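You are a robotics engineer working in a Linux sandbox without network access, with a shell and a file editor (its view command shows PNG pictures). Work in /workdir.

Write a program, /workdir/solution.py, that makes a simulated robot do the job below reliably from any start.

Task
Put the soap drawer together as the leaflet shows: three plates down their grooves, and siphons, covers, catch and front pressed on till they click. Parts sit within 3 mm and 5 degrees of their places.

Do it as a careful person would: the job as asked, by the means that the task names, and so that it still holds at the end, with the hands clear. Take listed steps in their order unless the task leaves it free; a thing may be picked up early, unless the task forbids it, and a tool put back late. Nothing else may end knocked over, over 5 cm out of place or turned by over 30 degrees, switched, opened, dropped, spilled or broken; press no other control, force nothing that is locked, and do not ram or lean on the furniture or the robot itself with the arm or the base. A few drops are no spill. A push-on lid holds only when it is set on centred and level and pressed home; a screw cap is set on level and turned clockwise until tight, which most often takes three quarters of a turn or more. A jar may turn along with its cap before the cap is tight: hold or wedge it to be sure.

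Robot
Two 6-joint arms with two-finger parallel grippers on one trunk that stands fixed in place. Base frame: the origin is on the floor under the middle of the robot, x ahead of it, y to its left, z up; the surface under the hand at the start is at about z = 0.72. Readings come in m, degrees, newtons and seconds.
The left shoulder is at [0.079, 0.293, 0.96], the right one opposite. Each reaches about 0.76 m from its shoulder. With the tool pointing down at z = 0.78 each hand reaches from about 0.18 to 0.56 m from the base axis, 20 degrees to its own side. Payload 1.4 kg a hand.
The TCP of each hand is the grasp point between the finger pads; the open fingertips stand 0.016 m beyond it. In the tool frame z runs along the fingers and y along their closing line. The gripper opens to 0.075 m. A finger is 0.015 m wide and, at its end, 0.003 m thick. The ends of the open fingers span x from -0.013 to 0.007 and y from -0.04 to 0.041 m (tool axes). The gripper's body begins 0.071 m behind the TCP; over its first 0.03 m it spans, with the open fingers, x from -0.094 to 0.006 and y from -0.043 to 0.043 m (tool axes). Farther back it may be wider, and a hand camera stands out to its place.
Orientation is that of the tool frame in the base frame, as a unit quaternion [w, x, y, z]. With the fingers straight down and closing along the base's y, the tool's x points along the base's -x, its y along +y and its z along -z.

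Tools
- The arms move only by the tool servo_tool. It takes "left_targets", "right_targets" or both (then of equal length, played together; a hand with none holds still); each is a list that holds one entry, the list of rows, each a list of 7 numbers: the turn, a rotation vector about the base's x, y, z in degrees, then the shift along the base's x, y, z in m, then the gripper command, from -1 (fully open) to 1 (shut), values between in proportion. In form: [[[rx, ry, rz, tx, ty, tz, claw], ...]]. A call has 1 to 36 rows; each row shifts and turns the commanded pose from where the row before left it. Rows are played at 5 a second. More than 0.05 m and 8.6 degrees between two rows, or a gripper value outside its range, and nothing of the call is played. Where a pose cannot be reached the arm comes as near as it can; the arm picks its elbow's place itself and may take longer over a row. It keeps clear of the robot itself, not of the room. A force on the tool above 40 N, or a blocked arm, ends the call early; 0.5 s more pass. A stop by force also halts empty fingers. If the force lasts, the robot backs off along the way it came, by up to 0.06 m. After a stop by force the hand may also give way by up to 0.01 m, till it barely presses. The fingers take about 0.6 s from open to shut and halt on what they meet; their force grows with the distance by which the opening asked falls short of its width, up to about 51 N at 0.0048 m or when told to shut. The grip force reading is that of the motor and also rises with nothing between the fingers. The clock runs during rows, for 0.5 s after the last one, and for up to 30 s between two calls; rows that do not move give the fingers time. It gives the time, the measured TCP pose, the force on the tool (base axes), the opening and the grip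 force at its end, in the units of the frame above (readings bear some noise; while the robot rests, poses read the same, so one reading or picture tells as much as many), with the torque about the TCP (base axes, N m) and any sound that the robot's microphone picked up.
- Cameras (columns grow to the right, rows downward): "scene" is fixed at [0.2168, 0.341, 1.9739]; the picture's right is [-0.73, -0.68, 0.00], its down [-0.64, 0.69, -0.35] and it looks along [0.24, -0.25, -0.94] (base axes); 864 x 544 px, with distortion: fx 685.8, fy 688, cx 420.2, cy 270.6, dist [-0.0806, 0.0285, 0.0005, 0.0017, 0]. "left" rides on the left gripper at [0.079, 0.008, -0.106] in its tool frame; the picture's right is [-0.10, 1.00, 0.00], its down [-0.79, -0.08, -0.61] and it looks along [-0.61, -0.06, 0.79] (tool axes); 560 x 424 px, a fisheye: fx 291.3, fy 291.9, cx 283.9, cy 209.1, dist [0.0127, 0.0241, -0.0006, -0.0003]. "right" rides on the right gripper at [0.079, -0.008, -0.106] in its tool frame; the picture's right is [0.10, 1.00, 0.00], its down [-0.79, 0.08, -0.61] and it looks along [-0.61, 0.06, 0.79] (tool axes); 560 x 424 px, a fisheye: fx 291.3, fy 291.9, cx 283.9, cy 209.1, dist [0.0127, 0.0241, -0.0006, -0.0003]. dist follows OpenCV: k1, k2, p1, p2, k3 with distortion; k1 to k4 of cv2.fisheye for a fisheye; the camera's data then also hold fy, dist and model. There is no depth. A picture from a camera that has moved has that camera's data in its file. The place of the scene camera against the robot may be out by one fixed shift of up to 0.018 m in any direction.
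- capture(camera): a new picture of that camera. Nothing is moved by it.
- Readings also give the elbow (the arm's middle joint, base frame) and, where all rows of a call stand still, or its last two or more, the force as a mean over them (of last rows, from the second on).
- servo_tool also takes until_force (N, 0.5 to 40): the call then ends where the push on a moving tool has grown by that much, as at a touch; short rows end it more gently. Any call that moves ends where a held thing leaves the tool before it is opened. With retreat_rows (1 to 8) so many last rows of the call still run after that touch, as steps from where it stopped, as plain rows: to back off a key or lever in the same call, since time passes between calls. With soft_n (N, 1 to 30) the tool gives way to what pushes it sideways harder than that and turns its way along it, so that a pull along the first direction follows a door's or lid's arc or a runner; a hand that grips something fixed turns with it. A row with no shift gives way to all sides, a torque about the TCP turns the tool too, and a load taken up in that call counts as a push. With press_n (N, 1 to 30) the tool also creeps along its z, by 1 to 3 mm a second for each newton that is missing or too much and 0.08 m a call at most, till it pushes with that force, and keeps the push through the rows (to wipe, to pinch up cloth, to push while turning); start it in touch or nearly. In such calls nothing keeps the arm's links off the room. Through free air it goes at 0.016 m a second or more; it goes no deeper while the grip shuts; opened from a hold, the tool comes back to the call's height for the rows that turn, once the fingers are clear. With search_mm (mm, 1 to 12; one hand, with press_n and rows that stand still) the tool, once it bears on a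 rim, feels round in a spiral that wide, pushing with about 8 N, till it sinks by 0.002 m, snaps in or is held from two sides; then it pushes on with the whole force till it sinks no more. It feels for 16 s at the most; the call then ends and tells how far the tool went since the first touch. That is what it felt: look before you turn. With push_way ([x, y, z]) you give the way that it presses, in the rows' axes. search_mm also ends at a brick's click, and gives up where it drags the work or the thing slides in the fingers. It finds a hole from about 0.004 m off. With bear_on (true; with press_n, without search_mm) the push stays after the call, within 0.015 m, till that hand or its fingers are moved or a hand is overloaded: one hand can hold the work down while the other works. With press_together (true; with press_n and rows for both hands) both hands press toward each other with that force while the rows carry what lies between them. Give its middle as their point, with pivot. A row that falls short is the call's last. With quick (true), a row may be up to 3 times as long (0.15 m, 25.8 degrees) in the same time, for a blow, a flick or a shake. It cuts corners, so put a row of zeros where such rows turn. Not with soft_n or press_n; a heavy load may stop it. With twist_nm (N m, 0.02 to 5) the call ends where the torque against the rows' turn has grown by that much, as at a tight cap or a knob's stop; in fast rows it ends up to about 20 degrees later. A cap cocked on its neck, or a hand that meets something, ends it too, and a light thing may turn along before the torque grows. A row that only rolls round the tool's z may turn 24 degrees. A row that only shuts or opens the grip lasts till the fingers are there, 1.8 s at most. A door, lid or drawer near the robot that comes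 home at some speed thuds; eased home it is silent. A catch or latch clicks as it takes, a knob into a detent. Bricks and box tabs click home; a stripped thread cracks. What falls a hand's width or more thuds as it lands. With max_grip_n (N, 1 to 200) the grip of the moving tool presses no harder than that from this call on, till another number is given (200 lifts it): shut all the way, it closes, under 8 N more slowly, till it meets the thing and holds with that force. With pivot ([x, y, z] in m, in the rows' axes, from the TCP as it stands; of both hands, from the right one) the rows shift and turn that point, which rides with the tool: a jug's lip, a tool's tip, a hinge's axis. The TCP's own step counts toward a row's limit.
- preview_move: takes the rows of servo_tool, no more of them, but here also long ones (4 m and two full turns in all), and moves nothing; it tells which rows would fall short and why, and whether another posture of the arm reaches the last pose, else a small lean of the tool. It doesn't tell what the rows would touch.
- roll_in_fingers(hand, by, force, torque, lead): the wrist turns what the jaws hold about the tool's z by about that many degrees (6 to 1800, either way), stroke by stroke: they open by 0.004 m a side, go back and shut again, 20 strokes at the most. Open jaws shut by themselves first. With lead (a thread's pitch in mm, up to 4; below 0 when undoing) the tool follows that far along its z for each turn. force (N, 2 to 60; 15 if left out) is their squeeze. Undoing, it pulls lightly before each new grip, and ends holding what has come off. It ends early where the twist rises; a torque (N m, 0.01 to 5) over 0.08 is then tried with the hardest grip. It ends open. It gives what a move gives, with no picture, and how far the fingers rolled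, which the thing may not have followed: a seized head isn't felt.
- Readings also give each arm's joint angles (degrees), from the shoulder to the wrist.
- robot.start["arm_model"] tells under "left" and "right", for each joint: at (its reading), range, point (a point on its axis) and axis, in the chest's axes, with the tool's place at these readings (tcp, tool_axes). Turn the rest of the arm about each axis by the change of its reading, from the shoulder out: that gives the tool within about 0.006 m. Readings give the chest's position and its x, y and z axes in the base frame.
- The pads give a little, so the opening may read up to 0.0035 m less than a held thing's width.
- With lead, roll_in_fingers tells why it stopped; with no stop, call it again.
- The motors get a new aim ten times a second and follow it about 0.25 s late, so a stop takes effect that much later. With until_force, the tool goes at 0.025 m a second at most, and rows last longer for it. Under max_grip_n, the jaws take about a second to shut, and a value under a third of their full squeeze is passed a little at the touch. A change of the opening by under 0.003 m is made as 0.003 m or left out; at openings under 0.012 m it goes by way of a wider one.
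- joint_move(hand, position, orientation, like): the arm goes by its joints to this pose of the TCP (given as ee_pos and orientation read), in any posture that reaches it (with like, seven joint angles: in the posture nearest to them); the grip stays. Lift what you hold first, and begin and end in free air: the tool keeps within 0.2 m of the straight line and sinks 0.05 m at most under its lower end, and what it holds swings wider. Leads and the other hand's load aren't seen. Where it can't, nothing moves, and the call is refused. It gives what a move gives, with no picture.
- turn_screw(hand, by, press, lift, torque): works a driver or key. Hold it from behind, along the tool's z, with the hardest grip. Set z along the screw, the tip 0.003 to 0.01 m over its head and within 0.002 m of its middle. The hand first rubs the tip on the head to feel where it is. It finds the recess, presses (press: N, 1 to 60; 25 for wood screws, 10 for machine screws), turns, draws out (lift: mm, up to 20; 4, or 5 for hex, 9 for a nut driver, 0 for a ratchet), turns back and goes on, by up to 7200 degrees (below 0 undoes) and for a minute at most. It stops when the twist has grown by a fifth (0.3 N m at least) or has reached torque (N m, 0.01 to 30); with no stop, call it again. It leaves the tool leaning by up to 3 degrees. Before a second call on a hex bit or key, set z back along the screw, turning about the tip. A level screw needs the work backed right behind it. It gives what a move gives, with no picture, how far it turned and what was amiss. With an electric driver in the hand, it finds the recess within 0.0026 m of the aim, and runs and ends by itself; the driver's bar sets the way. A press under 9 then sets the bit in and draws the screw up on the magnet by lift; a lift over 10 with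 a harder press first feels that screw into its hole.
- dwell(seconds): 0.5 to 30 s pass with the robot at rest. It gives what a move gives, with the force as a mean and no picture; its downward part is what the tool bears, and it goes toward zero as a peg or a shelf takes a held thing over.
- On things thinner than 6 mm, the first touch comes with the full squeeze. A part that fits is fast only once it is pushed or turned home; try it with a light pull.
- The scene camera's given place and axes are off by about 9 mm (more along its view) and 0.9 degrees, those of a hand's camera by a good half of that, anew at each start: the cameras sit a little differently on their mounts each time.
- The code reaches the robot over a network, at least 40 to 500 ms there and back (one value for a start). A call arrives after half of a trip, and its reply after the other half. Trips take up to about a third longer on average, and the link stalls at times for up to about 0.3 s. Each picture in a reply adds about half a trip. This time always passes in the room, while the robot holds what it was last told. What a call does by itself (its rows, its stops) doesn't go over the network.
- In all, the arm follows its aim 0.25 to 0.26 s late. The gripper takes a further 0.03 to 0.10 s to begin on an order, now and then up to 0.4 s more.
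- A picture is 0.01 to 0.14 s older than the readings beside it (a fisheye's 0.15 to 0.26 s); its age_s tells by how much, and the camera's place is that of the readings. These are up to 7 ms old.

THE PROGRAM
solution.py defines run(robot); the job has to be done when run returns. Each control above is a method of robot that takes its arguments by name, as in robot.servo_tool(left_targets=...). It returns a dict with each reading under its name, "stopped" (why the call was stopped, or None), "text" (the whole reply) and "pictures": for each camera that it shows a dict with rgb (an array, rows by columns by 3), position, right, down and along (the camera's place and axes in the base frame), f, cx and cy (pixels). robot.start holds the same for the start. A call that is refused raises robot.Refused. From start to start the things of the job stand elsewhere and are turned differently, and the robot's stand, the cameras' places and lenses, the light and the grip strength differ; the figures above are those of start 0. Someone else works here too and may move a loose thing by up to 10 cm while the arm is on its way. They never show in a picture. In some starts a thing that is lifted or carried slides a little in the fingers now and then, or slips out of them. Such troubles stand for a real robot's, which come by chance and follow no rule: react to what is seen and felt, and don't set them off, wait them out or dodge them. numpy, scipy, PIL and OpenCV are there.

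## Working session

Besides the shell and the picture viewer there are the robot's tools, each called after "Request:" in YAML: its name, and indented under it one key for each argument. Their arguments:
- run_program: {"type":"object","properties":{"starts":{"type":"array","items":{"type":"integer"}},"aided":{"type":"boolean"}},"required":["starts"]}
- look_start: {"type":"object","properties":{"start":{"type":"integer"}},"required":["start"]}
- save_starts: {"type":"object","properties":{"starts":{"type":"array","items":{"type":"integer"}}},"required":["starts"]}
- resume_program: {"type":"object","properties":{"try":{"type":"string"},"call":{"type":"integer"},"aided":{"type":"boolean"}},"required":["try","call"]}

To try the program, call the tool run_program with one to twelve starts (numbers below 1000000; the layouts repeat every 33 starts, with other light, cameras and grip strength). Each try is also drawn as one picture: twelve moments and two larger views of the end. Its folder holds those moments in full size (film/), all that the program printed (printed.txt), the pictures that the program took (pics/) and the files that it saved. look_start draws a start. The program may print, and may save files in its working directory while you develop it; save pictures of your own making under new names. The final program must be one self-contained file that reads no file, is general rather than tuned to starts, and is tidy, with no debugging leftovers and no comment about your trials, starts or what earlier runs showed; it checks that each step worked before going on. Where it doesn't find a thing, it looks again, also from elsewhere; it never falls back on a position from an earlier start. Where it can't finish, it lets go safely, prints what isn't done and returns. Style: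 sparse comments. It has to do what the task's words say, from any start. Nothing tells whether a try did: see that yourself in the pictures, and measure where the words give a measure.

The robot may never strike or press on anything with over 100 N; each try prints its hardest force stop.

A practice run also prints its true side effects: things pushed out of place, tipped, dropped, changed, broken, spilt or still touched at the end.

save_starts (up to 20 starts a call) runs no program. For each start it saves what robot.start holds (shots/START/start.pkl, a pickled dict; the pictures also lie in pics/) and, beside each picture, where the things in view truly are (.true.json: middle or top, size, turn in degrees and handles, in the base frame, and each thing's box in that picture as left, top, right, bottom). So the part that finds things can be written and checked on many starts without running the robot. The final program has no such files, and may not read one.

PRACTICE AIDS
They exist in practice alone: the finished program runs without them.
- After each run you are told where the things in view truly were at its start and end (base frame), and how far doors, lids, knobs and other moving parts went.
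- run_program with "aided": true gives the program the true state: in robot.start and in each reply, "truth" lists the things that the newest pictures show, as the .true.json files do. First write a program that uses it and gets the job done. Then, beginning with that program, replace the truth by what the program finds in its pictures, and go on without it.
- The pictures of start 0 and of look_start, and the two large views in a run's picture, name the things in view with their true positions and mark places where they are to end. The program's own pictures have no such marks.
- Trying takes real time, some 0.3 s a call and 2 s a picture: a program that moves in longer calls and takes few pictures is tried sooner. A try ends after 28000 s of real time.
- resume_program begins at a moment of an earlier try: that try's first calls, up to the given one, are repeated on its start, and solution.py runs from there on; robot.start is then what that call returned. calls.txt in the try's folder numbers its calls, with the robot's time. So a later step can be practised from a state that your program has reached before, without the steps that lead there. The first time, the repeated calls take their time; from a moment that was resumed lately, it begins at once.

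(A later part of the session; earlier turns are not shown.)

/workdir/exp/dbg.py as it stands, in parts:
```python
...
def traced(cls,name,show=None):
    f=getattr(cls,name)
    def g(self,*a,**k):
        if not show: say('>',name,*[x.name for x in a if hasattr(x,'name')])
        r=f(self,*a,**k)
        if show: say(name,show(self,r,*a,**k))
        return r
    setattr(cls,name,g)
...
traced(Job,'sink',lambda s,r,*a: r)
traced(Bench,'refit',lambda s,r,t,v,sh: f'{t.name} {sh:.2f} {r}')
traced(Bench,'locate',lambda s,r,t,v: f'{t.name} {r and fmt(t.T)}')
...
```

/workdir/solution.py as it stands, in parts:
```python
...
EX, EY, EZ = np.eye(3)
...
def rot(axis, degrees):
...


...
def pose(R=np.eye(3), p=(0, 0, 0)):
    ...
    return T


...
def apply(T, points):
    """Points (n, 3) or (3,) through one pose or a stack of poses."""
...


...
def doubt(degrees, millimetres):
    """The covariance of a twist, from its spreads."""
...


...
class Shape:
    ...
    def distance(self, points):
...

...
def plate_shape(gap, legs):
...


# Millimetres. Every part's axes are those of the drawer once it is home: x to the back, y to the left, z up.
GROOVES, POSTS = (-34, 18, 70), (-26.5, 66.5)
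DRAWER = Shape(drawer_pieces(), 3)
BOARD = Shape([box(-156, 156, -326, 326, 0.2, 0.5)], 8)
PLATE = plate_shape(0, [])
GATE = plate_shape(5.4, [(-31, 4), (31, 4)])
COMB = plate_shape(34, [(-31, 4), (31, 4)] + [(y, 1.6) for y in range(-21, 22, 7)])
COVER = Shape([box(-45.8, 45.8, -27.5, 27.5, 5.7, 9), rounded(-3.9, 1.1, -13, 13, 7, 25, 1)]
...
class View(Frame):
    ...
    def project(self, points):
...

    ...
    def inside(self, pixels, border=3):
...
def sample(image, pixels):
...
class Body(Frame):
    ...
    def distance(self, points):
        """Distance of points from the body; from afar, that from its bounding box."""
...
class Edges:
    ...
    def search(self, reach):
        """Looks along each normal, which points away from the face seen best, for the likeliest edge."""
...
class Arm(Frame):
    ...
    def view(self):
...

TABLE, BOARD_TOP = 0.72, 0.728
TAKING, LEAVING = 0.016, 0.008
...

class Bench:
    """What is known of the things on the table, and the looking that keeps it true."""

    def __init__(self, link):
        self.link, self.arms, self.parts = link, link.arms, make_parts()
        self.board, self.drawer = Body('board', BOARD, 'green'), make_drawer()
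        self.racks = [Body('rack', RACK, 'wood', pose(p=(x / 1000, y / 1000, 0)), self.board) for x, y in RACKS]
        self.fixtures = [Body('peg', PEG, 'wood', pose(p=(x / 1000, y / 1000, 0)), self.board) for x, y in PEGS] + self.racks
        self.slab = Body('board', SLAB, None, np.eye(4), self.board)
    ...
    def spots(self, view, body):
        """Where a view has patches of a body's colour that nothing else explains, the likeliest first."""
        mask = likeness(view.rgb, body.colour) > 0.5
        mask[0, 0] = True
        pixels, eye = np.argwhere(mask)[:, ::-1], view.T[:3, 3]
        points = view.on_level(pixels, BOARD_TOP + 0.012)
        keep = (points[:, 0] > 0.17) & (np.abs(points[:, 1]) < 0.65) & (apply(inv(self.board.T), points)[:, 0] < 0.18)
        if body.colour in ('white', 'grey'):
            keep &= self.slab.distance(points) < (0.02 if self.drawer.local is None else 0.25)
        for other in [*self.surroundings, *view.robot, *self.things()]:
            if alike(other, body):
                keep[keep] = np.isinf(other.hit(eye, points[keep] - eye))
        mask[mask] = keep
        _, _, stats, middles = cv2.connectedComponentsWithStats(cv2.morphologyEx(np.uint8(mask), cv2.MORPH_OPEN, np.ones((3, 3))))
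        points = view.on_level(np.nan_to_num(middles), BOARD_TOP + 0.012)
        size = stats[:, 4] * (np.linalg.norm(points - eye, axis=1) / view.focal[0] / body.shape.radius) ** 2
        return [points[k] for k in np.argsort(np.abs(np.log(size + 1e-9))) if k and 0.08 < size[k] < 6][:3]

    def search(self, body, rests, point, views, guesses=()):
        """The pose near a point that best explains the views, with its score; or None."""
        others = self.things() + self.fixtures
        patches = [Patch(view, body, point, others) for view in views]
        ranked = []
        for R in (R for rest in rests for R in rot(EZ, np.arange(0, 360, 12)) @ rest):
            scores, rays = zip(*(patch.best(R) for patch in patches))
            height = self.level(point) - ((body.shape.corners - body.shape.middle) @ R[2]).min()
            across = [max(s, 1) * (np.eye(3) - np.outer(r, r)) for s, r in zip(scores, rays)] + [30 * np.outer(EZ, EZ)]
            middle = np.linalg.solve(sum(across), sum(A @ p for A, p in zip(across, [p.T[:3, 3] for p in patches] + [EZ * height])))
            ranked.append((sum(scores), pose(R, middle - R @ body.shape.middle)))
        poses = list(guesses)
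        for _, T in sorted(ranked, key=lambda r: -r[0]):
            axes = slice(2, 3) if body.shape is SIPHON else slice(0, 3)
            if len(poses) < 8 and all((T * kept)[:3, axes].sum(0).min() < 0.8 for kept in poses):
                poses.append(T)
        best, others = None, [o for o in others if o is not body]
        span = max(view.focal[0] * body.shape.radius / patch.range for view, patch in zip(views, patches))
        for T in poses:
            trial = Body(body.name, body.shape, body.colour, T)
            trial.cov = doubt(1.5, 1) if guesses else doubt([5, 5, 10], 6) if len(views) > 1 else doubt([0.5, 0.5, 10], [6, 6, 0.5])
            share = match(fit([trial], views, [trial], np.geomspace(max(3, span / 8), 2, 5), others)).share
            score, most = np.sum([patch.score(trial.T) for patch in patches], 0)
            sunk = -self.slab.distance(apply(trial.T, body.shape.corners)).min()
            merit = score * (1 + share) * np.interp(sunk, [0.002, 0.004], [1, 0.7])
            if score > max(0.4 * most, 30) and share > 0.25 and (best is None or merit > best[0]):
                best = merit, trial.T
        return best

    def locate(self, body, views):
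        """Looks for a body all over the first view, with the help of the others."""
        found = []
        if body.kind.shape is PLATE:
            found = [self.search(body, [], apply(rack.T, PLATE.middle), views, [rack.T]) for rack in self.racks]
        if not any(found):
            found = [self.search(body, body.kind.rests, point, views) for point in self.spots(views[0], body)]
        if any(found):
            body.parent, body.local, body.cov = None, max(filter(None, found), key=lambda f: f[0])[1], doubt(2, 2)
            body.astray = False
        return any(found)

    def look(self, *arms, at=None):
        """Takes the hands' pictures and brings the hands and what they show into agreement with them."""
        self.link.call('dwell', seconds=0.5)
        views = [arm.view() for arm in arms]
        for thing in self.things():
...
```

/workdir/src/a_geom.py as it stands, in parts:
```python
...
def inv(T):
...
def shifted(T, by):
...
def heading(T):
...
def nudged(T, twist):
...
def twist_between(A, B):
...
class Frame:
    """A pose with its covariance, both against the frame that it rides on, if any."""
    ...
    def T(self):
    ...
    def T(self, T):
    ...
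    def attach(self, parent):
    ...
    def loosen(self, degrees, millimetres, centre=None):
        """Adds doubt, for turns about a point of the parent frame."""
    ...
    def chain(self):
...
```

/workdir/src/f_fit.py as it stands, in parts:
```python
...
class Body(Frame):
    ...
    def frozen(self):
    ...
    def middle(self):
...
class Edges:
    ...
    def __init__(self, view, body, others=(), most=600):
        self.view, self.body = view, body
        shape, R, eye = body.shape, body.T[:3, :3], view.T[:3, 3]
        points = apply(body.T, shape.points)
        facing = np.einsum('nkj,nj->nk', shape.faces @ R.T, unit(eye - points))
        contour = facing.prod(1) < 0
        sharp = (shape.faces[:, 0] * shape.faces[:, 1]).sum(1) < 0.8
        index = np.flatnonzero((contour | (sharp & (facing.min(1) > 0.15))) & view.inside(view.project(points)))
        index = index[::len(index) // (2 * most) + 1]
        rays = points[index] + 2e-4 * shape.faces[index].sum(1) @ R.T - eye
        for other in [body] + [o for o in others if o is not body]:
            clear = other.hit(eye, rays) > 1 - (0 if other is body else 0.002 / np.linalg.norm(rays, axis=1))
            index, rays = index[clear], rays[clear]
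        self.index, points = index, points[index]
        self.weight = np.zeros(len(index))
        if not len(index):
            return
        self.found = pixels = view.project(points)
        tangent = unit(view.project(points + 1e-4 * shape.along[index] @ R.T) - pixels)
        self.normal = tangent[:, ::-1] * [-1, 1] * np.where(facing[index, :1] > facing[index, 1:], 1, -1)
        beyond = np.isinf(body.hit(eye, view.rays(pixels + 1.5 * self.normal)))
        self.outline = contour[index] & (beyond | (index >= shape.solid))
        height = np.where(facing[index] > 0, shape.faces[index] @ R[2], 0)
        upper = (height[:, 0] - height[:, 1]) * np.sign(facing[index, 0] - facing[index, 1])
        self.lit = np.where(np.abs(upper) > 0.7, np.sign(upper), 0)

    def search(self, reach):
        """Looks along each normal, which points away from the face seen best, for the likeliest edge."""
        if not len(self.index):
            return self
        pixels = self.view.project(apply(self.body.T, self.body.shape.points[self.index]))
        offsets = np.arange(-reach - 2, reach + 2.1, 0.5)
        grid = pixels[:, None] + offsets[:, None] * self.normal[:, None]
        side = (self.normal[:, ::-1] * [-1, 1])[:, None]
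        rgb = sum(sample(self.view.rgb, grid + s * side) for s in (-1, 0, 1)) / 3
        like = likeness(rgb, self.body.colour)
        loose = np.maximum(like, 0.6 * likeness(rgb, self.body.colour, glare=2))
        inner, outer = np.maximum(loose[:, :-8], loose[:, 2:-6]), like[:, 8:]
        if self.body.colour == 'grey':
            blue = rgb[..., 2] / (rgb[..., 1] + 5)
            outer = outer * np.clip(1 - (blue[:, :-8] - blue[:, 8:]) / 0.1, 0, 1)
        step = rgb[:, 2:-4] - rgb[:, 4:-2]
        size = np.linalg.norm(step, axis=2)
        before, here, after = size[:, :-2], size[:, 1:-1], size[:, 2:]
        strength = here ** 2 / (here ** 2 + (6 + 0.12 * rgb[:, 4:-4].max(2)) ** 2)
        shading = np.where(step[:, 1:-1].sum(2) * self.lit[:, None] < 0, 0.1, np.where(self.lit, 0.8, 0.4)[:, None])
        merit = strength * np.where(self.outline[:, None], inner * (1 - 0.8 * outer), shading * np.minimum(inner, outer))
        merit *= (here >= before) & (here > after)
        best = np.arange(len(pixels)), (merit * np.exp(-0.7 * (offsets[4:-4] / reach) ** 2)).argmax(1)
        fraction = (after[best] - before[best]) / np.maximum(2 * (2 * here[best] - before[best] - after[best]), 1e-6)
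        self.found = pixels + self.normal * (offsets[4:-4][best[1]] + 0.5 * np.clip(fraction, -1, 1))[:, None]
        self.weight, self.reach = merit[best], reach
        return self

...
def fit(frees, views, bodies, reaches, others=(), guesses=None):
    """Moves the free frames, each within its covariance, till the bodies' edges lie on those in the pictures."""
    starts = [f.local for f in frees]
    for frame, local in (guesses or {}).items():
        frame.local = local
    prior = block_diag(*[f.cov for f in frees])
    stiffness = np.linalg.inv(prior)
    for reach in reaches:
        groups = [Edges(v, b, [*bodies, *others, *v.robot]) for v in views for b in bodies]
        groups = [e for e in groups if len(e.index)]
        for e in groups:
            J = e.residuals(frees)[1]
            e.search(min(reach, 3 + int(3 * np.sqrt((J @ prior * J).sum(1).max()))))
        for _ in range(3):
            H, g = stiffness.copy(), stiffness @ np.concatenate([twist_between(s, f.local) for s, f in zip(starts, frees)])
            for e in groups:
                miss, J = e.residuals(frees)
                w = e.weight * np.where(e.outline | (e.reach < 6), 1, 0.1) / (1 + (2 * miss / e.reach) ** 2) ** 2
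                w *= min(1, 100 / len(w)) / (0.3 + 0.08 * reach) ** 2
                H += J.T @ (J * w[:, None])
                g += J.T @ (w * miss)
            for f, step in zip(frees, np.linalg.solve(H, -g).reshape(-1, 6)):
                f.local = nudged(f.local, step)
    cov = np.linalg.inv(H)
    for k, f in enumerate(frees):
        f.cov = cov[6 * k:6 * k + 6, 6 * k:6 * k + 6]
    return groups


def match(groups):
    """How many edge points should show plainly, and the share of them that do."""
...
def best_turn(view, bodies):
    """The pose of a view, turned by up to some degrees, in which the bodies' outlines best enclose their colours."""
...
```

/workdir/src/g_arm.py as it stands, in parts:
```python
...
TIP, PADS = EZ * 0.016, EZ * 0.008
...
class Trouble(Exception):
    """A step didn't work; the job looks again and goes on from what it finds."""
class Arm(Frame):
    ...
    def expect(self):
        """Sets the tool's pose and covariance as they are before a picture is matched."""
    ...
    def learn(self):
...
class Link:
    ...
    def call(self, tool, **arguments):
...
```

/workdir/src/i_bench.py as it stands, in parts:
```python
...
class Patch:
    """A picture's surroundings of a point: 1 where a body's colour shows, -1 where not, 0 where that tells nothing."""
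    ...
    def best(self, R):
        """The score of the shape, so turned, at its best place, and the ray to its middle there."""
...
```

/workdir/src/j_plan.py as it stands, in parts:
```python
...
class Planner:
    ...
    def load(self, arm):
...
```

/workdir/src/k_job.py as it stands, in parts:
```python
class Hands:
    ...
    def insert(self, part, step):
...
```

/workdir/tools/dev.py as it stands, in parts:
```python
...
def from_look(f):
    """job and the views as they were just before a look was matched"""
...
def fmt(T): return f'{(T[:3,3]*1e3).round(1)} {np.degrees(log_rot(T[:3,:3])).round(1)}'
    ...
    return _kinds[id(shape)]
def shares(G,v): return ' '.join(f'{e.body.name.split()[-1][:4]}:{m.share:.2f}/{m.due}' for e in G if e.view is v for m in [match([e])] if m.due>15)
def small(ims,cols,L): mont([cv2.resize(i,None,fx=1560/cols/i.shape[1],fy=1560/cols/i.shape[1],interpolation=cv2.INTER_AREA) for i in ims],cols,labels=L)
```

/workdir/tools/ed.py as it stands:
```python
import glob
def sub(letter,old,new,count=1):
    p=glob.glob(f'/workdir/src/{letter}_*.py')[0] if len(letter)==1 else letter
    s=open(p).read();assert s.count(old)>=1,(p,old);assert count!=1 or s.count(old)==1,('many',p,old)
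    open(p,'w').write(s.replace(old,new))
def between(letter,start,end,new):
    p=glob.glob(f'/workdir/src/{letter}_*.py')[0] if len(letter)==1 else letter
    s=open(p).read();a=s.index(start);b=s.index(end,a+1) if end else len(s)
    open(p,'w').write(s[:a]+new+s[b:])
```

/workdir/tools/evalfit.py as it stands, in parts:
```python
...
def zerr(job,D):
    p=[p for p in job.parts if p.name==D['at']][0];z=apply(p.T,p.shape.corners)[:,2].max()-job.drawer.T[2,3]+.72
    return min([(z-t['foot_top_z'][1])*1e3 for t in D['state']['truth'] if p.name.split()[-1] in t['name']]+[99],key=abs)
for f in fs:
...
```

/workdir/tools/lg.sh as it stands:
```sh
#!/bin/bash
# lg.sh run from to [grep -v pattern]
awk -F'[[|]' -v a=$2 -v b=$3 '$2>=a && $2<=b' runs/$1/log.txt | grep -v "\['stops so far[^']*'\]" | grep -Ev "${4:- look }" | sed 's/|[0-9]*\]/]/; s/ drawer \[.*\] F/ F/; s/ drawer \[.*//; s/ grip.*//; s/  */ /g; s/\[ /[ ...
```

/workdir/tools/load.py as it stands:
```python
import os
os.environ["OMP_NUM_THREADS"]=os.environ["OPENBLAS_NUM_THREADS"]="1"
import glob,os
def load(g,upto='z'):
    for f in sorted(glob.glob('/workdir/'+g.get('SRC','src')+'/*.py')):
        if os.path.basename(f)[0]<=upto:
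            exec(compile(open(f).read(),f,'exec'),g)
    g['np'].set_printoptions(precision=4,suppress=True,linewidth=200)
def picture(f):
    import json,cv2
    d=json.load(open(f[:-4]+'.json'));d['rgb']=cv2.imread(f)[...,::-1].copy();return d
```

```bash
cd /workdir; python3 - <<'E'
import sys;sys.path.insert(0,'tools')
from ed import *
sub('f',"        self.lit = np.where(np.abs(upper) > 0.7, np.sign(upper), 0)\n","""        self.lit = np.where(np.abs(upper) > 0.7, np.sign(upper), 0)
        # White shows against a pale table by its bright top faces, any other colour by its outline.
        self.plain = self.lit != 0 if body.colour == 'white' else self.outline
""")
sub('f',"""        merit = strength * np.where(self.outline[:, None], inner * (1 - 0.8 * outer), shading * np.minimum(inner, outer))
""","""        merit = strength * np.where(self.outline[:, None], inner * (1 - 0.8 * outer), shading * np.minimum(inner, outer))
        if self.body.colour == 'white':
            merit[self.plain] = (strength * shading * np.where(self.lit[:, None] > 0, inner, outer))[self.plain]
""")
sub('f',"np.where(e.outline | (e.reach < 6), 1, 0.1)","np.where(e.plain | (e.reach < 6), 1, 0.1)")
sub('tools/evalfit.py',"    return min([(z-t","    if p.T[2,2]<.99: return 99\n    return min([(z-t")
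E
cd tools; export OMP_NUM_THREADS=1; time (python3 evalfit.py 0 4 & python3 evalfit.py 1 4 >/tmp/o1; wait; cat /tmp/o1)
```

```text
start1/ov/0200.pkl [[0.93, 0.9, 0.82, 0.94], [0.92, 0.9, 0.82, 0.95], [0.83, 0.9, 0.81, 1.58]]
start1/ov/0216.pkl [[0.95, 0.89, 0.83, 0.41], [0.64, 0.9, 0.78, 2.4], [0.58, 0.9, 0.77, 3.19]]
start1/ov/0289.pkl [[0.87, 0.0, 0.81, 1.92], [0.87, 0.0, 0.81, 1.88], [0.87, 0.0, 0.81, 1.94]]
start2/ov/0111.pkl [[0.88, 0.93, 0.73, -2.18], [0.89, 0.93, 0.73, -2.16], [0.89, 0.93, 0.73, -2.17]]
start2/ov/0198.pkl [[0.63, 0.88, 0.78, 2.94], [0.63, 0.88, 0.78, 2.91], [0.65, 0.87, 0.78, 2.57]]
start2/ov/0428.pkl [[0.86, 0.9, 0.85, 0.59], [0.86, 0.9, 0.84, 0.59], [0.87, 0.8, 0.69, 0.61]]
start2/ov/0496.pkl [[0.85, 0.86, 0.79, 0.49], [0.85, 0.87, 0.79, 0.49], [0.85, 0.55, 0.71, 0.82]]
start4/ov/0145.pkl [[0.92, 0.89, 0.82, 1.05], [0.91, 0.88, 0.81, 1.19], [0.52, 0.88, 0.75, 2.5]]
start5/ov/0109.pkl [[0.91, 0.85, 0.81, -2.42], [0.92, 0.85, 0.81, -2.41], [0.91, 0.85, 0.81, -2.42]]
start6/ov/0155.pkl [[0.5, 0.9, 0.75, 2.22], [0.49, 0.9, 0.74, 2.44], [0.49, 0.89, 0.74, 2.4]]
start9/ov/0114.pkl [[0.91, 0.86, 0.78, -1.78], [0.91, 0.85, 0.78, -1.78], [0.91, 0.85, 0.78, -1.79]]
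84 [[0.835, 0.713, 0.795], [0.831, 0.712, 0.794], [0.825, 0.708, 0.789]] [0.44 0.47 0.51] [0.81 0.83 0.86]
start1/ov/0094.pkl [[0.99, 0.0, 0.78, -1.89], [0.99, 0.0, 0.78, -1.88], [0.99, 0.0, 0.78, -1.89]]
start1/ov/0319.pkl [[0.9, 0.96, 0.83, 0.36], [0.9, 0.96, 0.82, 0.4], [0.71, 0.44, 0.62, 1.81]]
start2/ov/0117.pkl [[0.9, 0.9, 0.77, -1.61], [0.87, 0.88, 0.77, 0.23], [0.87, 0.88, 0.76, 0.31]]
start2/ov/0202.pkl [[0.83, 0.9, 0.83, 1.84], [0.83, 0.9, 0.83, 1.82], [0.83, 0.9, 0.83, 1.83]]
start4/ov/0086.pkl [[0.93, 0.95, 0.83, 0.36], [0.93, 0.96, 0.83, 0.36], [0.93, 0.82, 0.76, 0.17]]
start4/ov/0102.pkl [[0.95, 0.92, 0.84, -1.92], [0.95, 0.92, 0.84, -1.91], [0.96, 0.92, 0.84, -1.92]]
start4/ov/0149.pkl [[0.91, 0.9, 0.82, 1.78], [0.91, 0.9, 0.82, 1.78], [0.91, 0.9, 0.82, 1.78]]
start6/ov/0193.pkl [[0.85, 0.86, 0.77, 1.5], [0.84, 0.86, 0.74, 1.41], [0.85, 0.86, 0.72, 0.78]]
84 [[0.838, 0.726, 0.797], [0.838, 0.726, 0.797], [0.836, 0.718, 0.794]] [0.36 0.4  0.43] [0.69 0.65 0.63]
real	1m29.540s
user	2m56.243s
sys	0m1.200s
```

```bash
cd /workdir/tools; python3 zoom.py 3 013_start5:109:r:comb:o 013_start5:109:l:comb:o 013_start4:102:r:comb:o 013_start4:149:r:divider:o 013_start4:149:l:divider:o 013_start6:155:r:divider:o
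```

```text
(no output)
```

View /workdir/tmp/a.png

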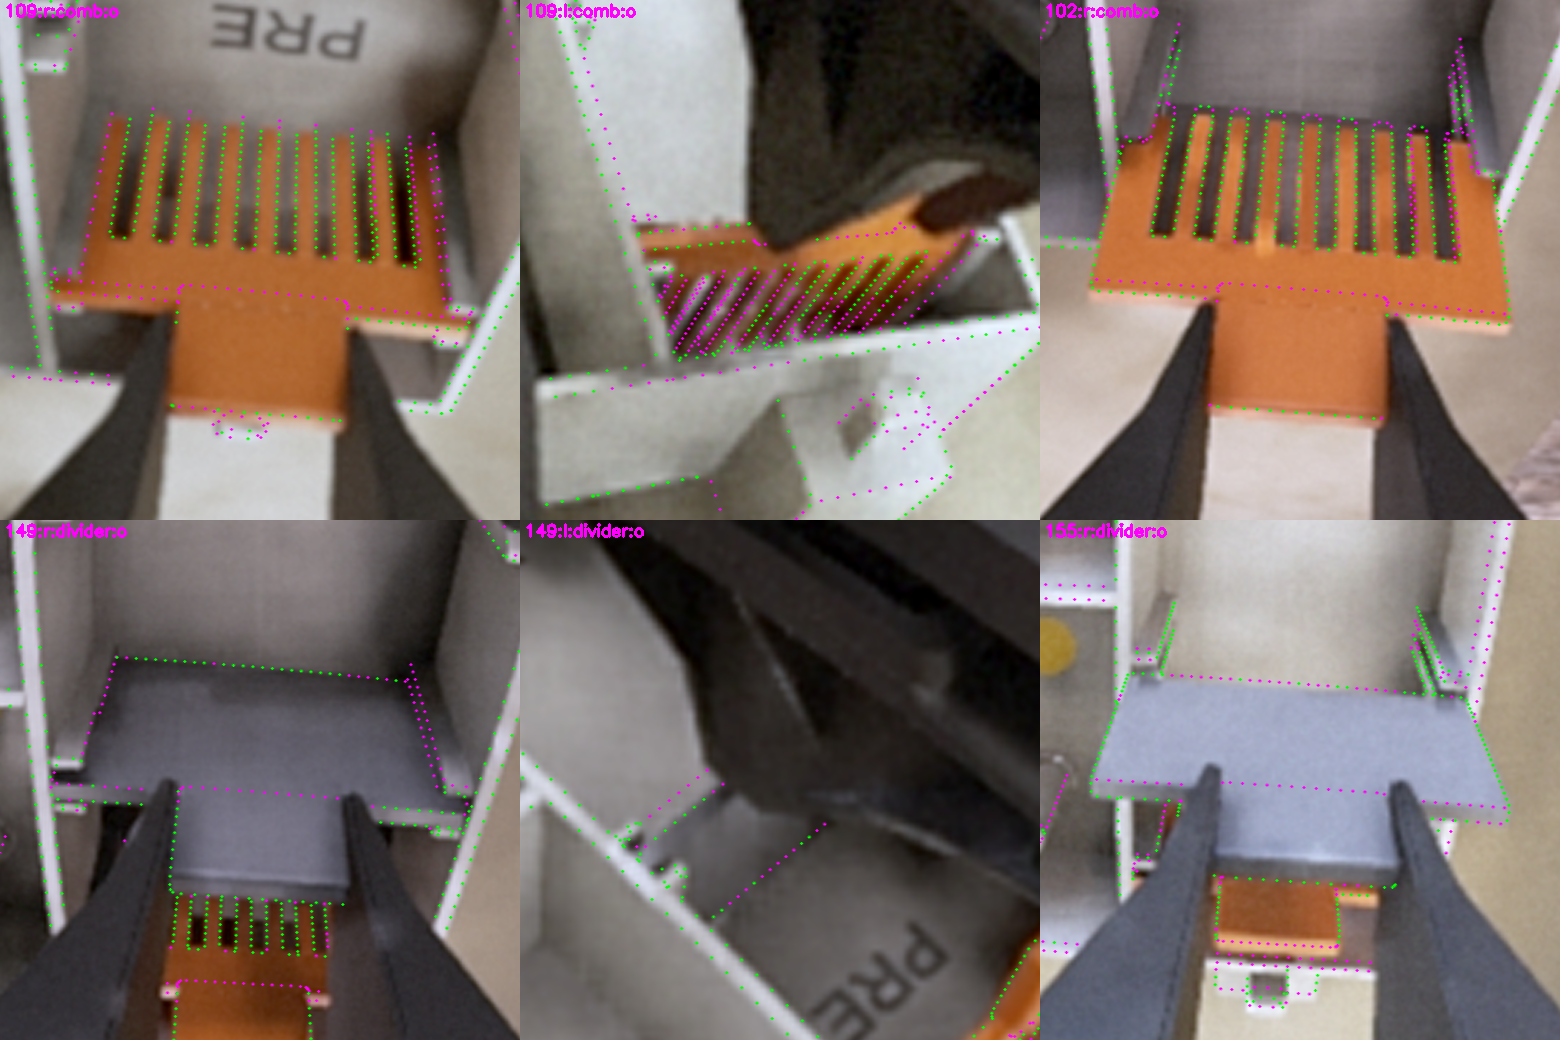

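```bash
cd /workdir; python3 - <<'E'
import sys;sys.path.insert(0,'tools')
from ed import *
sub('d',"COMB = plate_shape(34,","COMB = plate_shape(32,")
sub('i',"class Bench:",'''def rim_places(view, yaws):
    """Poses of the drawer at which its rims lie best on the thin bright lines of a view."""
    cell, half, found = 0.002, 64, []
    x, y = np.meshgrid(np.arange(0.05, 0.85, cell), np.arange(-0.45, 0.45, cell))
    rims = [piece for piece in DRAWER.pieces if piece[:, 2].max() == RIM]
    for level in (TABLE, BOARD_TOP):
        pixels = view.project(np.stack([x, y, np.full_like(x, level + RIM)], -1))
        white = np.log(sample(view.rgb.min(2), pixels) + 20)
        lines = np.minimum(cv2.morphologyEx(white, cv2.MORPH_TOPHAT, np.ones((5, 5))), 0.2) * view.inside(pixels)
        lines = cv2.GaussianBlur(lines, (0, 0), 0.8) - cv2.GaussianBlur(lines, (0, 0), 3)
        for R in rot(EZ, yaws):
            template = np.zeros((2 * half + 1,) * 2, np.float32)
            for rim in rims:
                cv2.fillConvexPoly(template, cv2.convexHull(np.int32(16 * (rim @ R[:2].T / cell + half))), 1, shift=4)
            _, score, _, (i, j) = cv2.minMaxLoc(cv2.matchTemplate(lines, template / template.sum(), cv2.TM_CCORR))
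            found.append((score, pose(R, (x[0, i + half], y[j + half, 0], level))))
    return [T for _, T in sorted(found, key=lambda f: -f[0])]


class Bench:''')
sub('d',"GROOVES, POSTS = (-34, 18, 70), (-26.5, 66.5)\n","GROOVES, POSTS = (-34, 18, 70), (-26.5, 66.5)\n")
sub('h',"TABLE, BOARD_TOP = 0.72, 0.728","TABLE, BOARD_TOP, RIM = 0.72, 0.728, 0.048")
sub('i',"""        if body.colour in ('white', 'grey'):
            keep &= self.slab.distance(points) < (0.02 if self.drawer.local is None else 0.25)
""","""        keep &= self.slab.distance(points) < 0.25
""")
sub('i',"""        for T in poses:
            trial = Body(body.name, body.shape, body.colour, T)
            trial.cov = doubt(1.5, 1) if guesses else""","""        for k, T in enumerate(poses):
            trial = Body(body.name, body.shape, body.colour, T)
            trial.cov = doubt(2, 2) if k < len(guesses) else""")
between('i',"    def locate(self, body, views):",None,'''    def locate(self, body, views):
        """Looks for a body all over the first view, with the help of the others."""
        found = []
        if body is self.drawer:
            places = rim_places(views[0], np.arange(0, 360, 3))[:8] + [body.T for _ in range(body.local is not None)]
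            share, T = self.contest(Body(body.name, body.shape, body.colour), views, places, doubt([0.3, 0.3, 3], [4, 4, 0.3]), 1, body)
            found = [(share, T)] * int(share > 0.55 and abs(T[2, 3] - self.level(T[:3, 3])) < 0.004)
        elif body.kind.shape is PLATE:
            found = [self.search(body, [], apply(rack.T, PLATE.middle), views, [rack.T]) for rack in self.racks]
        if not any(found) and body is not self.drawer:
            found = [self.search(body, body.kind.rests, point, views) for point in self.spots(views[0], body)]
        if any(found):
            body.parent, body.local, body.cov = None, max(filter(None, found), key=lambda f: f[0])[1], doubt(2, 2)
            body.astray = False
        return any(found)
''')
E
git -C /workdir status >/dev/null 2>&1 || echo nogit; cp -r src src_013 2>/dev/null; grep -n "def look" -A200 runs/013_start1/solution.py | head -5
```

```text
nogit
1021:    def look(self, *arms, at=None):
1022-        """Takes the hands' pictures and brings the hands and what they show into agreement with them."""
1023-        self.link.call('dwell', seconds=0.5)
1024-        views = [arm.view() for arm in arms]
1025-        for thing in self.things():
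```

```bash
cd /workdir; rm -rf src_013; python3 - <<'E'
import sys;sys.path.insert(0,'tools')
from ed import *
between('i',"    def locate(self, body, views):",None,'''    def contest(self, frame, bodies, views, starts, cov, tries=1):
        """Fits a frame from guesses round each of these poses, and gives the best share of matched edges with its pose."""
        kept, others, found = (frame.local, frame.cov), self.things() + self.fixtures, []
        twists = np.random.default_rng(0).multivariate_normal(np.zeros(6), cov, tries) * np.linspace(0, 1.5, tries)[:, None]
        reaches = [14, 9, 5, 3, 2] if views[0].fisheye else [3, 3, 2]
        for start, twist in itertools.product(starts, twists):
            frame.local, frame.cov = start, cov
            share, due = match(fit([frame], views, bodies, reaches, others, {frame: nudged(start, twist)}))
            found.append((share * (due > 25), frame.local))
        frame.local, frame.cov = kept
        return max(found, key=lambda f: f[0])

    def locate(self, body, views):
        """Looks for a body all over the first view, with the help of the others."""
        if body is self.drawer:
            places = rim_places(views[0], np.arange(0, 360, 3))[:8] + [body.local] * (body.local is not None)
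            bodies = [body] + [part for part in self.parts if part.parent is body]
            share, T = self.contest(body, bodies, views, places, doubt([0.3, 0.3, 2], [3, 3, 0.3]))
            found = [(share, T)] if share > 0.5 else []
        else:
            found = [self.search(body, [], apply(T, PLATE.middle), views, [T]) for T in self.stands(body)]
            if not any(found):
                found = [self.search(body, body.kind.rests, point, views) for point in self.spots(views[0], body)]
        if any(found):
            body.parent, body.local, body.cov = None, max(filter(None, found), key=lambda f: f[0])[1], doubt(2, 2)
            body.astray = False
        return any(found)

    def stands(self, body):
        return [rack.T for rack in self.racks if body.kind.shape is PLATE]

    def look(self, *arms, at=None):
        """Takes the hands' pictures and brings the hands and what they show into agreement with them."""
        self.link.call('dwell', seconds=0.5)
        views = [arm.view() for arm in arms]
        for thing in self.things():
            if thing.parent in arms:
                thing.loosen(*(([0.5, 1, 0.5], [0.3, 0.2, 0.6]) if thing.parent.touched else (0.3, 0.2)), PADS)
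            elif thing.parent is None and thing is self.drawer and any(arm.touched for arm in arms):
                thing.loosen([0, 0, 2], [3, 3, 0], thing.middle)
            elif thing.parent is None and np.trace(thing.cov[3:, 3:]) < 0.002 ** 2:
                thing.loosen([0, 0, 0.4], [0.7, 0.7, 0], thing.middle)
        for arm in arms:
            arm.expect()
        groups = self.settle(arms, views, at)
        for arm, view in zip(arms, views):
            arm.learn()
            view.attach(None)
            view.robot = [body.frozen() for body in view.robot]
        return views, groups

    def settle(self, arms, views, at=None):
        things = [thing for thing in self.things() if thing.chain()[-1] not in set(self.arms) - set(arms)]
        before = {frame: (frame.local, frame.cov) for frame in [*arms, *things]}
        anchors = [self.board, *self.fixtures] + [thing for thing in things if thing.chain()[-1] not in arms]
        rough = [view for view in views if np.trace(view.parent.cov[:3, :3]) > np.radians(2.5) ** 2]
        guesses, retried = {view.parent: best_turn(view, anchors) @ inv(view.local) for view in rough}, set()
        for _ in range(8):
            groups = fit([*arms, *things], views, [self.board, *self.fixtures, *things],
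                         [24, 20, 16] * bool(rough) + [12, 8] * retried.isdisjoint(arms) + [5, 3, 2], guesses=guesses)
            fitted = {frame: (frame.local, frame.cov) for frame in before}
            seen = {thing: match([e for e in groups if e.body is thing]) for thing in things}
            seen = {thing: share for thing, (share, due) in seen.items() if due > 25}
            shares = {view: match([e for e in groups if e.view is view and e.body in anchors]) for view in views}
            poor = {e.view for e in groups if e.body is self.drawer and self.drawer in anchors and match([e]).share < 0.75 < match([e]).due / 200}
            again = False
            for view, (share, due) in shares.items():
                arm = view.parent
                if due > 80 and (share < 0.5 or view in poor) and arm not in retried:
                    better, T = self.contest(arm, anchors, [view], [arm.T, best_turn(view, anchors) @ inv(view.local)], doubt(0.7, 3), 4)
                    retried.add(arm if better > share + 0.05 else None)
        return groups
''')
E
echo
```

```text
(no output)
```

```bash
cd /workdir; python3 - <<'E'
import sys;sys.path.insert(0,'tools')
from ed import *
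between('i',"    def settle(self, arms, views, at=None):",None,'''    def settle(self, arms, views, at=None):
        things = [thing for thing in self.things() if thing.chain()[-1] not in set(self.arms) - set(arms)]
        anchors = [self.board, *self.fixtures] + [thing for thing in things if thing.chain()[-1] not in arms]
        priors = {frame: (frame.local, frame.cov) for frame in [*arms, *things]}

        def restore(frames):
            for frame in frames:
                frame.local, frame.cov = priors[frame]

        def fit_all(reaches):
            guesses = {frame: frame.local for frame in priors}
            restore(priors)
            return fit(list(priors), views, [self.board, *self.fixtures, *things], reaches + [5, 3, 2], guesses=guesses)

        rough = [view for view in views if np.trace(view.parent.cov[:3, :3]) > np.radians(2.5) ** 2]
        for view in rough:
            view.parent.local = best_turn(view, anchors) @ inv(view.local)
        groups = fit_all([24, 20, 16, 12, 8] if rough else [12, 8])
        if any([self.resight(view, anchors, groups) for view in views]):
            groups = fit_all([])
        if any(match([e for e in groups if e.view is view]).share < 0.45 for view in rough):
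            restore(priors)
            raise Trouble("the hands' pictures don't show what they should")
        for thing in things:
            if thing in (self.drawer, at) and self.refit(thing, views, groups):
                priors[thing] = thing.local, doubt(0.5, 1)
                groups = fit_all([])
        for thing in things:
            share, due = match([e for e in groups if e.body is thing])
            thing.astray = share < 0.25 if due > 25 else thing.astray
        restore(thing for thing in things if thing.astray)
        return groups

    def resight(self, view, anchors, groups):
        """Tries other poses for a hand whose picture matches poorly, and tells whether one was better."""
        arm, groups = view.parent, [e for e in groups if e.view is view and e.body in anchors]
        whole, drawer = match(groups), match([e for e in groups if e.body is self.drawer])
        if (whole.due < 150 or whole.share > 0.45) and (drawer.due < 150 or drawer.share > 0.72):
            return False
        share, T = self.contest(arm, anchors, [view], [arm.T], doubt(1, 3), 6)
        if share > max(whole.share + 0.06, 0.55):
            arm.local = T
        return arm.local is T

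    def refit(self, thing, views, groups):
        """Looks for a thing that matches poorly nearby, and tells whether it was found."""
        before, due = match([e for e in groups if e.body is thing])
        if due <= 25 or before > (0.6 if thing is self.drawer else 0.5):
            return False
        starts, spread = [thing.local], Frame(thing.local)
        spread.cov = doubt(1, 0.5)
        if thing.parent in self.arms:
            spread.loosen([3, 15, 3], [4, 0, 4], PADS)
        else:
            spread.loosen(*((5, 4) if thing.parent else ([0, 0, 8], [8, 8, 0])), apply(thing.local, thing.shape.middle))
        if thing.parent is None and thing is self.drawer:
            starts += rim_places(views[0], heading(thing.T) + np.arange(-15, 16, 3))[:1]
        elif thing.parent is None:
            eye, ray = views[0].T[:3, 3], Patch(views[0], thing, thing.middle, self.things()).best(thing.T[:3, :3])[1]
            starts.append(shifted(thing.T, eye + ray * (thing.middle[2] - eye[2]) / ray[2] - thing.middle))
        share, local = self.contest(thing, [thing], views, starts, spread.cov, 12 // len(starts))
        if share > max(0.6, before + (0.15 if thing is self.drawer else 0.3)):
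            thing.local = local
        return thing.local is local
''')
sub('exp/dbg.py',"traced(Bench,'refit',lambda s,r,t,v,sh: f'{t.name} {sh:.2f} {r}')","traced(Bench,'contest',lambda s,r,t,*a: f'{t.name} {r[0]:.2f} '+(str(twist_between(t.local,r[1])*[57,57,57,1e3,1e3,1e3]) if t.local is not None else ''))")
sub('exp/dbg.py',"if m.due>15)","if m.due>15 and e.body.colour!='wood')")
sub('tools/lg.sh',"s/ drawer \\[.*\\] F/ F/; s/ drawer \\[.*//;","s/] drawer \\[.*\\] F/] F/; s/] drawer \\[.*/]/;")
E
cd tools; cat > evalfit.py <<'E'
"""settle on saved looks: shares and height error of the part against the truth"""
from dev import *
fs=[f for f in sorted(glob.glob('/workdir/runs/013_start[124]/ov/*.pkl'))+sorted(glob.glob('/workdir/runs/013_start[569]/ov/0[01]*.pkl')+glob.glob('/workdir/runs/013_start[569]/ov/02[01]*.pkl')) if len(glob.glob(f[:-4]+'_*.jpg'))==2]
fs=fs[int(sys.argv[1])::int(sys.argv[2])] if sys.argv[1].isdigit() else [f'/workdir/runs/{a.split(":")[0]}/ov/{int(a.split(":")[1]):04d}.pkl' for a in sys.argv[1:]];R={}
def zerr(job,p,D):
    z=apply(p.T,p.shape.corners)[:,2].max()-job.drawer.T[2,3]+.72
    if p.T[2,2]<.99: return np.nan
    return min([(z-t['foot_top_z'][1])*1e3 for t in D['state']['truth'] if p.name.split()[-1] in t['name']]+[np.nan],key=abs)
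log=[];_c=Bench.contest
def c(s,t,*a): r=_c(s,t,*a);log.append(f'{t.name} {r[0]:.2f} {(twist_between(t.local,r[1])*[57,57,57,1e3,1e3,1e3]).round(1)}');return r
Bench.contest=c
for f in fs:
    job,arms,V=from_look(f);B=job.bench;D=pickle.load(open(f,'rb'));p=([p for p in B.things() if p.name==D['at']]+[None])[0];log.clear()
    G=B.settle(arms,V,p);z=zerr(job,p,D) if p else 0
    if p: R.setdefault(p.name.split()[-1],[]).append((match([e for e in G if e.body is p]).share,z))
    if log or abs(z)>1.5 or not sys.argv[1].isdigit(): print(f[18:],round(z,1),' | '.join(shares([e for e in G if e.body in(p,B.drawer,B.board)],v) for v in V),log)
for k,r in R.items(): print(k,len(r),np.nanmean(r,0).round(2),np.nanstd(r,0).round(2))
E
export OMP_NUM_THREADS=1; python3 evalfit.py 013_start2:{198,458} 013_start6:155 013_start5:{215,221} 013_start10:{249,252} 013_start1:{310,401} 013_start4:367 013_start9:603 | grep ov/; time (python3 evalfit.py 0 4 & python3 evalfit.py 1 4 >/tmp/o1; wait; cat /tmp/o1)
```

```text
start2/ov/0198.pkl 2.9 boar:0.25/105 draw:0.64/405 divi:0.87/129 | boar:0.86/36 draw:0.90/396 divi:0.86/66 ['right 0.71 [ 0.   0.   0.   0.  -0.   0.1]']
start2/ov/0458.pkl 0.2 boar:0.99/76 draw:0.78/108 cove:0.78/309 ['yellow cover 0.79 [ 0.1 -0.2  0.2 40.5  1.3  0.2]']
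start6/ov/0155.pkl 2.2 boar:0.25/83 draw:0.50/366 divi:0.65/133 | boar:0.84/55 draw:0.90/409 divi:0.75/83 ['right 0.70 [-0.2  0.1 -0.1 -0.3  0.7  0.9]']
start5/ov/0215.pkl 0.5 boar:0.32/79 draw:0.97/299 gate:0.97/93 | boar:0.85/34 draw:0.75/269 gate:0.90/29 []
start5/ov/0221.pkl 0.6 boar:0.31/83 draw:0.96/307 gate:0.91/124 | boar:0.82/34 draw:0.80/287 gate:0.88/56 []
start10/ov/0249.pkl nan boar:0.91/53 siph:0.37/52 ['back siphon 0.46 [ 1.  -1.3  6.3  6.2  8.3  0. ]']
start10/ov/0252.pkl nan boar:0.87/52 siph:0.27/52 ['back siphon 0.40 [ 1.1 -1.6  6.5  4.2  6.9 -0.1]']
start1/ov/0310.pkl nan boar:0.46/98 siph:0.80/45 ['left 0.43 [-0.   0.  -0.1 -0.  -0.1  0. ]', 'back siphon 0.84 [ 1.1 -1.  -1.3 -2.3 -0.5  2.4]']
start1/ov/0401.pkl nan boar:0.37/134 siph:0.70/66 ['left 0.42 [-0.1  0.3 -0.   0.3 -0.1 -0.7]']
start4/ov/0367.pkl 0.7 boar:0.47/102 draw:0.97/403 siph:0.79/102 | boar:0.23/109 []
start9/ov/0603.pkl -2.9 boar:0.65/104 draw:0.79/206 catc:0.79/85 | boar:0.39/99 []
start1/ov/0289.pkl 1.9 boar:0.63/108 draw:0.90/315 gate:0.98/122 | boar:0.33/103 []
start1/ov/0696.pkl 1.0 boar:0.61/230 draw:0.88/203 fron:0.81/199 | boar:0.55/95 draw:0.70/337 fron:0.62/253 ['left 0.78 [ 0.  -0.1 -0.  -0.1 -0.1 -0.1]']
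start1/ov/0712.pkl 0.9 boar:0.65/207 draw:0.87/193 fron:0.85/201 | boar:0.48/81 draw:0.66/337 fron:0.71/259 ['left 0.77 [-0.  -0.  -0.  -0.  -0.  -0.1]']
start2/ov/0166.pkl 0.3 boar:0.42/99 draw:0.93/407 divi:0.89/130 | boar:0.86/36 draw:0.90/398 divi:0.79/84 ['grey divider 0.86 [ 1.8 -4.8  5.6 -6.  -0.5  2. ]']
start2/ov/0182.pkl 0.5 boar:0.37/103 draw:0.96/365 divi:0.93/134 | boar:0.86/36 draw:0.89/401 divi:0.79/91 ['grey divider 0.90 [ 2.  -5.4  6.6 -5.8 -0.5  1.4]']
start2/ov/0198.pkl 2.9 boar:0.25/105 draw:0.64/405 divi:0.87/129 | boar:0.86/36 draw:0.90/396 divi:0.86/66 ['right 0.71 [ 0.   0.   0.   0.  -0.   0.1]']
start2/ov/0683.pkl -0.1 boar:0.45/185 draw:0.76/222 fron:0.75/205 | boar:0.58/101 draw:0.67/309 fron:0.72/245 ['left 0.81 [ 0.  -0.   0.  -0.1 -0.1 -0.1]']
start2/ov/0700.pkl 0.4 boar:0.46/190 draw:0.68/265 fron:0.61/306 | boar:0.57/119 draw:0.72/301 fron:0.78/166 ['right 0.71 [-0.  0.  0.  0.  0.  0.]']
start2/ov/0723.pkl 0.0 boar:0.57/162 draw:0.69/248 fron:0.59/303 | boar:0.63/183 draw:0.80/426 fron:0.79/140 ['right 0.74 [ 0. -0.  0. -0. -0. -0.]']
start5/ov/0109.pkl -1.9 boar:0.50/123 draw:0.92/377 comb:0.74/358 | boar:0.54/50 draw:0.85/350 comb:0.68/63 []
start5/ov/0143.pkl 0.8 boar:0.29/100 draw:0.91/403 divi:0.86/132 | boar:0.80/35 draw:0.70/342 divi:0.72/101 ['left 0.80 [-0.1  0.   0.   0.   0.1 -0.1]']
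start6/ov/0193.pkl 1.5 boar:0.26/113 draw:0.91/313 gate:0.85/134 | boar:0.82/114 draw:0.88/304 gate:0.91/101 []
comb 11 [ 0.84 -0.34] [0.06 0.84]
divider 18 [0.8  0.76] [0.06 0.6 ]
gate 10 [0.92 0.95] [0.05 0.59]
siphon 20 [0.83 0.32] [0.04 0.38]
cover 9 [0.8  0.36] [0.06 0.35]
catch 4 [0.88 0.8 ] [0.03 0.48]
front 6 [0.71 0.35] [0.04 0.45]
start1/ov/0621.pkl -0.2 boar:0.69/78 draw:0.65/304 catc:0.73/89 | boar:0.53/70 draw:0.83/270 catc:0.84/118 ['left 0.60 [ 0.  -0.  -0.  -0.2  0.5 -0.1]']
start1/ov/0700.pkl 0.5 boar:0.67/210 draw:0.87/193 fron:0.81/199 | boar:0.47/81 draw:0.66/339 fron:0.67/259 ['left 0.76 [-0.  -0.  -0.  -0.  -0.  -0.1]']
start1/ov/0716.pkl -0.2 boar:0.62/208 draw:0.87/193 fron:0.76/202 | boar:0.51/77 draw:0.66/338 fron:0.69/259 ['left 0.78 [ 0.  -0.  -0.  -0.1 -0.1  0. ]']
start1/ov/0733.pkl -0.7 boar:0.69/163 draw:0.93/173 fron:0.66/196 | boar:0.43/88 draw:0.72/332 fron:0.64/137 ['left 0.77 [ 0.  -0.  -0.  -0.1 -0.1  0. ]']
start2/ov/0202.pkl 1.8 boar:0.38/105 draw:0.85/397 divi:0.88/120 | boar:0.83/36 draw:0.91/389 divi:0.82/57 []
start2/ov/0706.pkl 0.4 boar:0.60/158 draw:0.66/262 fron:0.57/302 | boar:0.64/181 draw:0.78/423 fron:0.70/153 ['right 0.73 [-0.  0.  0.  0.  0.  0.]']
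start4/ov/0149.pkl 1.6 boar:0.38/98 draw:0.98/356 divi:0.77/102 | boar:0.82/141 draw:0.92/266 divi:0.45/38 []
start9/ov/0114.pkl -1.8 boar:0.57/112 draw:0.92/377 comb:0.87/338 | boar:0.41/76 draw:0.90/338 comb:0.73/97 []
comb 11 [ 0.86 -0.18] [0.03 0.74]
divider 17 [0.78 0.77] [0.1  0.47]
gate 10 [0.92 0.49] [0.05 0.3 ]
siphon 22 [0.83 0.37] [0.04 0.28]
cover 8 [0.8  0.31] [0.04 0.66]
catch 5 [0.85 0.48] [0.07 0.56]
front 5 [0.71 0.08] [0.07 0.45]
real	0m53.112s
user	1m39.636s
sys	0m1.252s
```

```bash
cd /workdir/tools; cat > t1.py <<'E'
from dev import *
fs=[f for f in sorted(glob.glob('/workdir/runs/013_start[124569]/ov/0[01]*.pkl')) if len(glob.glob(f[:-4]+'_*.jpg'))==2][::9]
for f in fs:
    job,arms,V=from_look(f);B=job.bench;B.settle(arms,V)
    for a in arms: a.cov=doubt(2,5)
    B.drawer.cov=doubt([.01,.01,1],4)
    G=fit([*arms,B.drawer],V,[B.board,B.drawer,*B.fixtures],[8,5,3,3,2,2],B.things())
    print(f[18:],fmt(B.drawer.T),(np.sqrt(B.drawer.cov[5,5])*1e3).round(2),' | '.join(shares(G,v) for v in V))
E
OMP_NUM_THREADS=1 python3 t1.py; python3 why.py 013_start2:198:r 013_start6:155:r
```

```text
start1/ov/0090.pkl [311.9  -5.  720. ] [-0.  -0.  92.9] 0.8 boar:0.57/101 draw:0.98/281 peg:0.83/47 | boar:0.42/109
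start1/ov/0140.pkl [312.2  -3.5 720.1] [ 0.  -0.  92.4] 0.25 boar:0.52/98 draw:0.96/383 peg:0.83/47 peg:0.88/48 | boar:0.72/40 draw:0.89/402 peg:0.91/46 peg:0.83/46 rack:0.96/24
start1/ov/0176.pkl [312.3  -3.4 720. ] [ 0.   0.  92.4] 0.26 boar:0.54/96 draw:0.97/353 peg:0.87/47 peg:0.91/34 | boar:0.90/40 draw:0.92/403 peg:0.89/46 peg:0.85/46 rack:0.92/25
start2/ov/0103.pkl [300.8  -4.6 718.9] [-0.   0.  92.4] 0.29 boar:0.46/103 draw:0.91/317 peg:0.87/47 peg:0.62/48 | boar:0.83/58 draw:0.89/395 rack:0.69/83 rack:0.84/51 rack:0.78/18
start2/ov/0162.pkl [300.   -3.4 719.4] [-0.  -0.  92.3] 0.28 boar:0.31/98 draw:0.94/382 peg:0.83/42 peg:0.58/48 rack:0.67/21 | boar:0.86/36 draw:0.90/407 peg:0.81/47 rack:0.74/72 rack:0.70/98
start2/ov/0198.pkl [300.8  -2.6 719.7] [-0. -0. 93.] 0.3 boar:0.33/106 draw:0.92/403 peg:0.85/34 peg:0.58/48 | boar:0.83/36 draw:0.90/396 peg:0.85/47 rack:0.72/72 rack:0.71/98
start4/ov/0133.pkl [312.9  -4.1 719. ] [-0.   0.  92.7] 0.35 boar:0.21/90 draw:0.97/376 peg:0.90/48 peg:0.94/47 | boar:0.83/141 draw:0.91/339 rack:0.51/74 rack:0.85/120 rack:0.93/117
start4/ov/0184.pkl [312.8  -4.6 719.7] [-0.1  0.  93.1] 0.28 boar:0.30/83 draw:0.96/291 | boar:0.50/36 draw:0.85/302 rack:0.69/101 rack:0.85/27 rack:0.63/120
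start5/ov/0115.pkl [312.1  -2.4 718.7] [-0.  -0.  92.4] 0.32 boar:0.49/119 draw:0.91/377 peg:0.77/47 peg:0.62/48 | boar:0.67/48 draw:0.89/375 rack:0.69/83 rack:0.82/57
start5/ov/0167.pkl [311.7  -1.  719.8] [-0.1 -0.1 92.2] 0.32 boar:0.25/85 draw:0.92/413 | boar:0.80/35 draw:0.76/331 rack:0.79/70 rack:0.71/93
start6/ov/0106.pkl [307.5  -3.3 719.6] [-0.  -0.  92.4] 0.25 boar:0.28/120 draw:0.93/365 peg:0.86/36 peg:0.75/36 | boar:0.58/45 draw:0.89/344 rack:0.53/83 rack:0.59/63 rack:0.85/33
start6/ov/0193.pkl [306.7  -3.2 719.1] [-0.1 -0.  92.4] 0.36 boar:0.25/114 draw:0.94/310 rack:0.30/60 | boar:0.82/115 draw:0.87/305 rack:0.66/32 rack:0.77/111 rack:0.86/119
start9/ov/0138.pkl [333.6   1.5 719.5] [-0.   0.  86.7] 0.4 boar:0.41/94 draw:0.98/324 peg:0.87/47 peg:0.88/48 | boar:0.75/153 draw:0.82/347 rack:0.67/82 rack:0.83/118 rack:0.94/117
start9/ov/0194.pkl [332.8  -0.7 719.9] [-0.1  0.  87. ] 0.86 boar:0.57/150 draw:0.86/318 peg:0.88/48 peg:0.88/48 | boar:0.37/101
013_start2:198:r right [-0.2 -0.2  1.6] [0.1 0.5 0. ] boar:0.30/105 draw:0.66/405 comb:0.71/42 divi:0.87/128 cove:0.81/277 cove:0.82/315 catc:0.98/45
013_start2:198:r left [-0.2 -0.2  0. ] [-0.  -0.1  0. ] boar:0.89/36 draw:0.91/396 comb:0.67/49 divi:0.89/66 gate:0.96/91 fron:0.93/147
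013_start6:155:r right [ 0.2 -0.6 -0.3] [0.1 0.  0. ] boar:0.30/82 draw:0.48/368 comb:0.47/55 divi:0.64/133 gate:0.94/18 siph:0.97/35 cove:0.87/193 cove:0.71/344 catc:0.98/56
013_start6:155:r left [ 0.  -0.1 -0. ] [ 0.  0. -0.] boar:0.89/55 draw:0.90/406 comb:0.87/145 divi:0.78/83 gate:0.90/68 siph:0.96/54 fron:0.80/66
```

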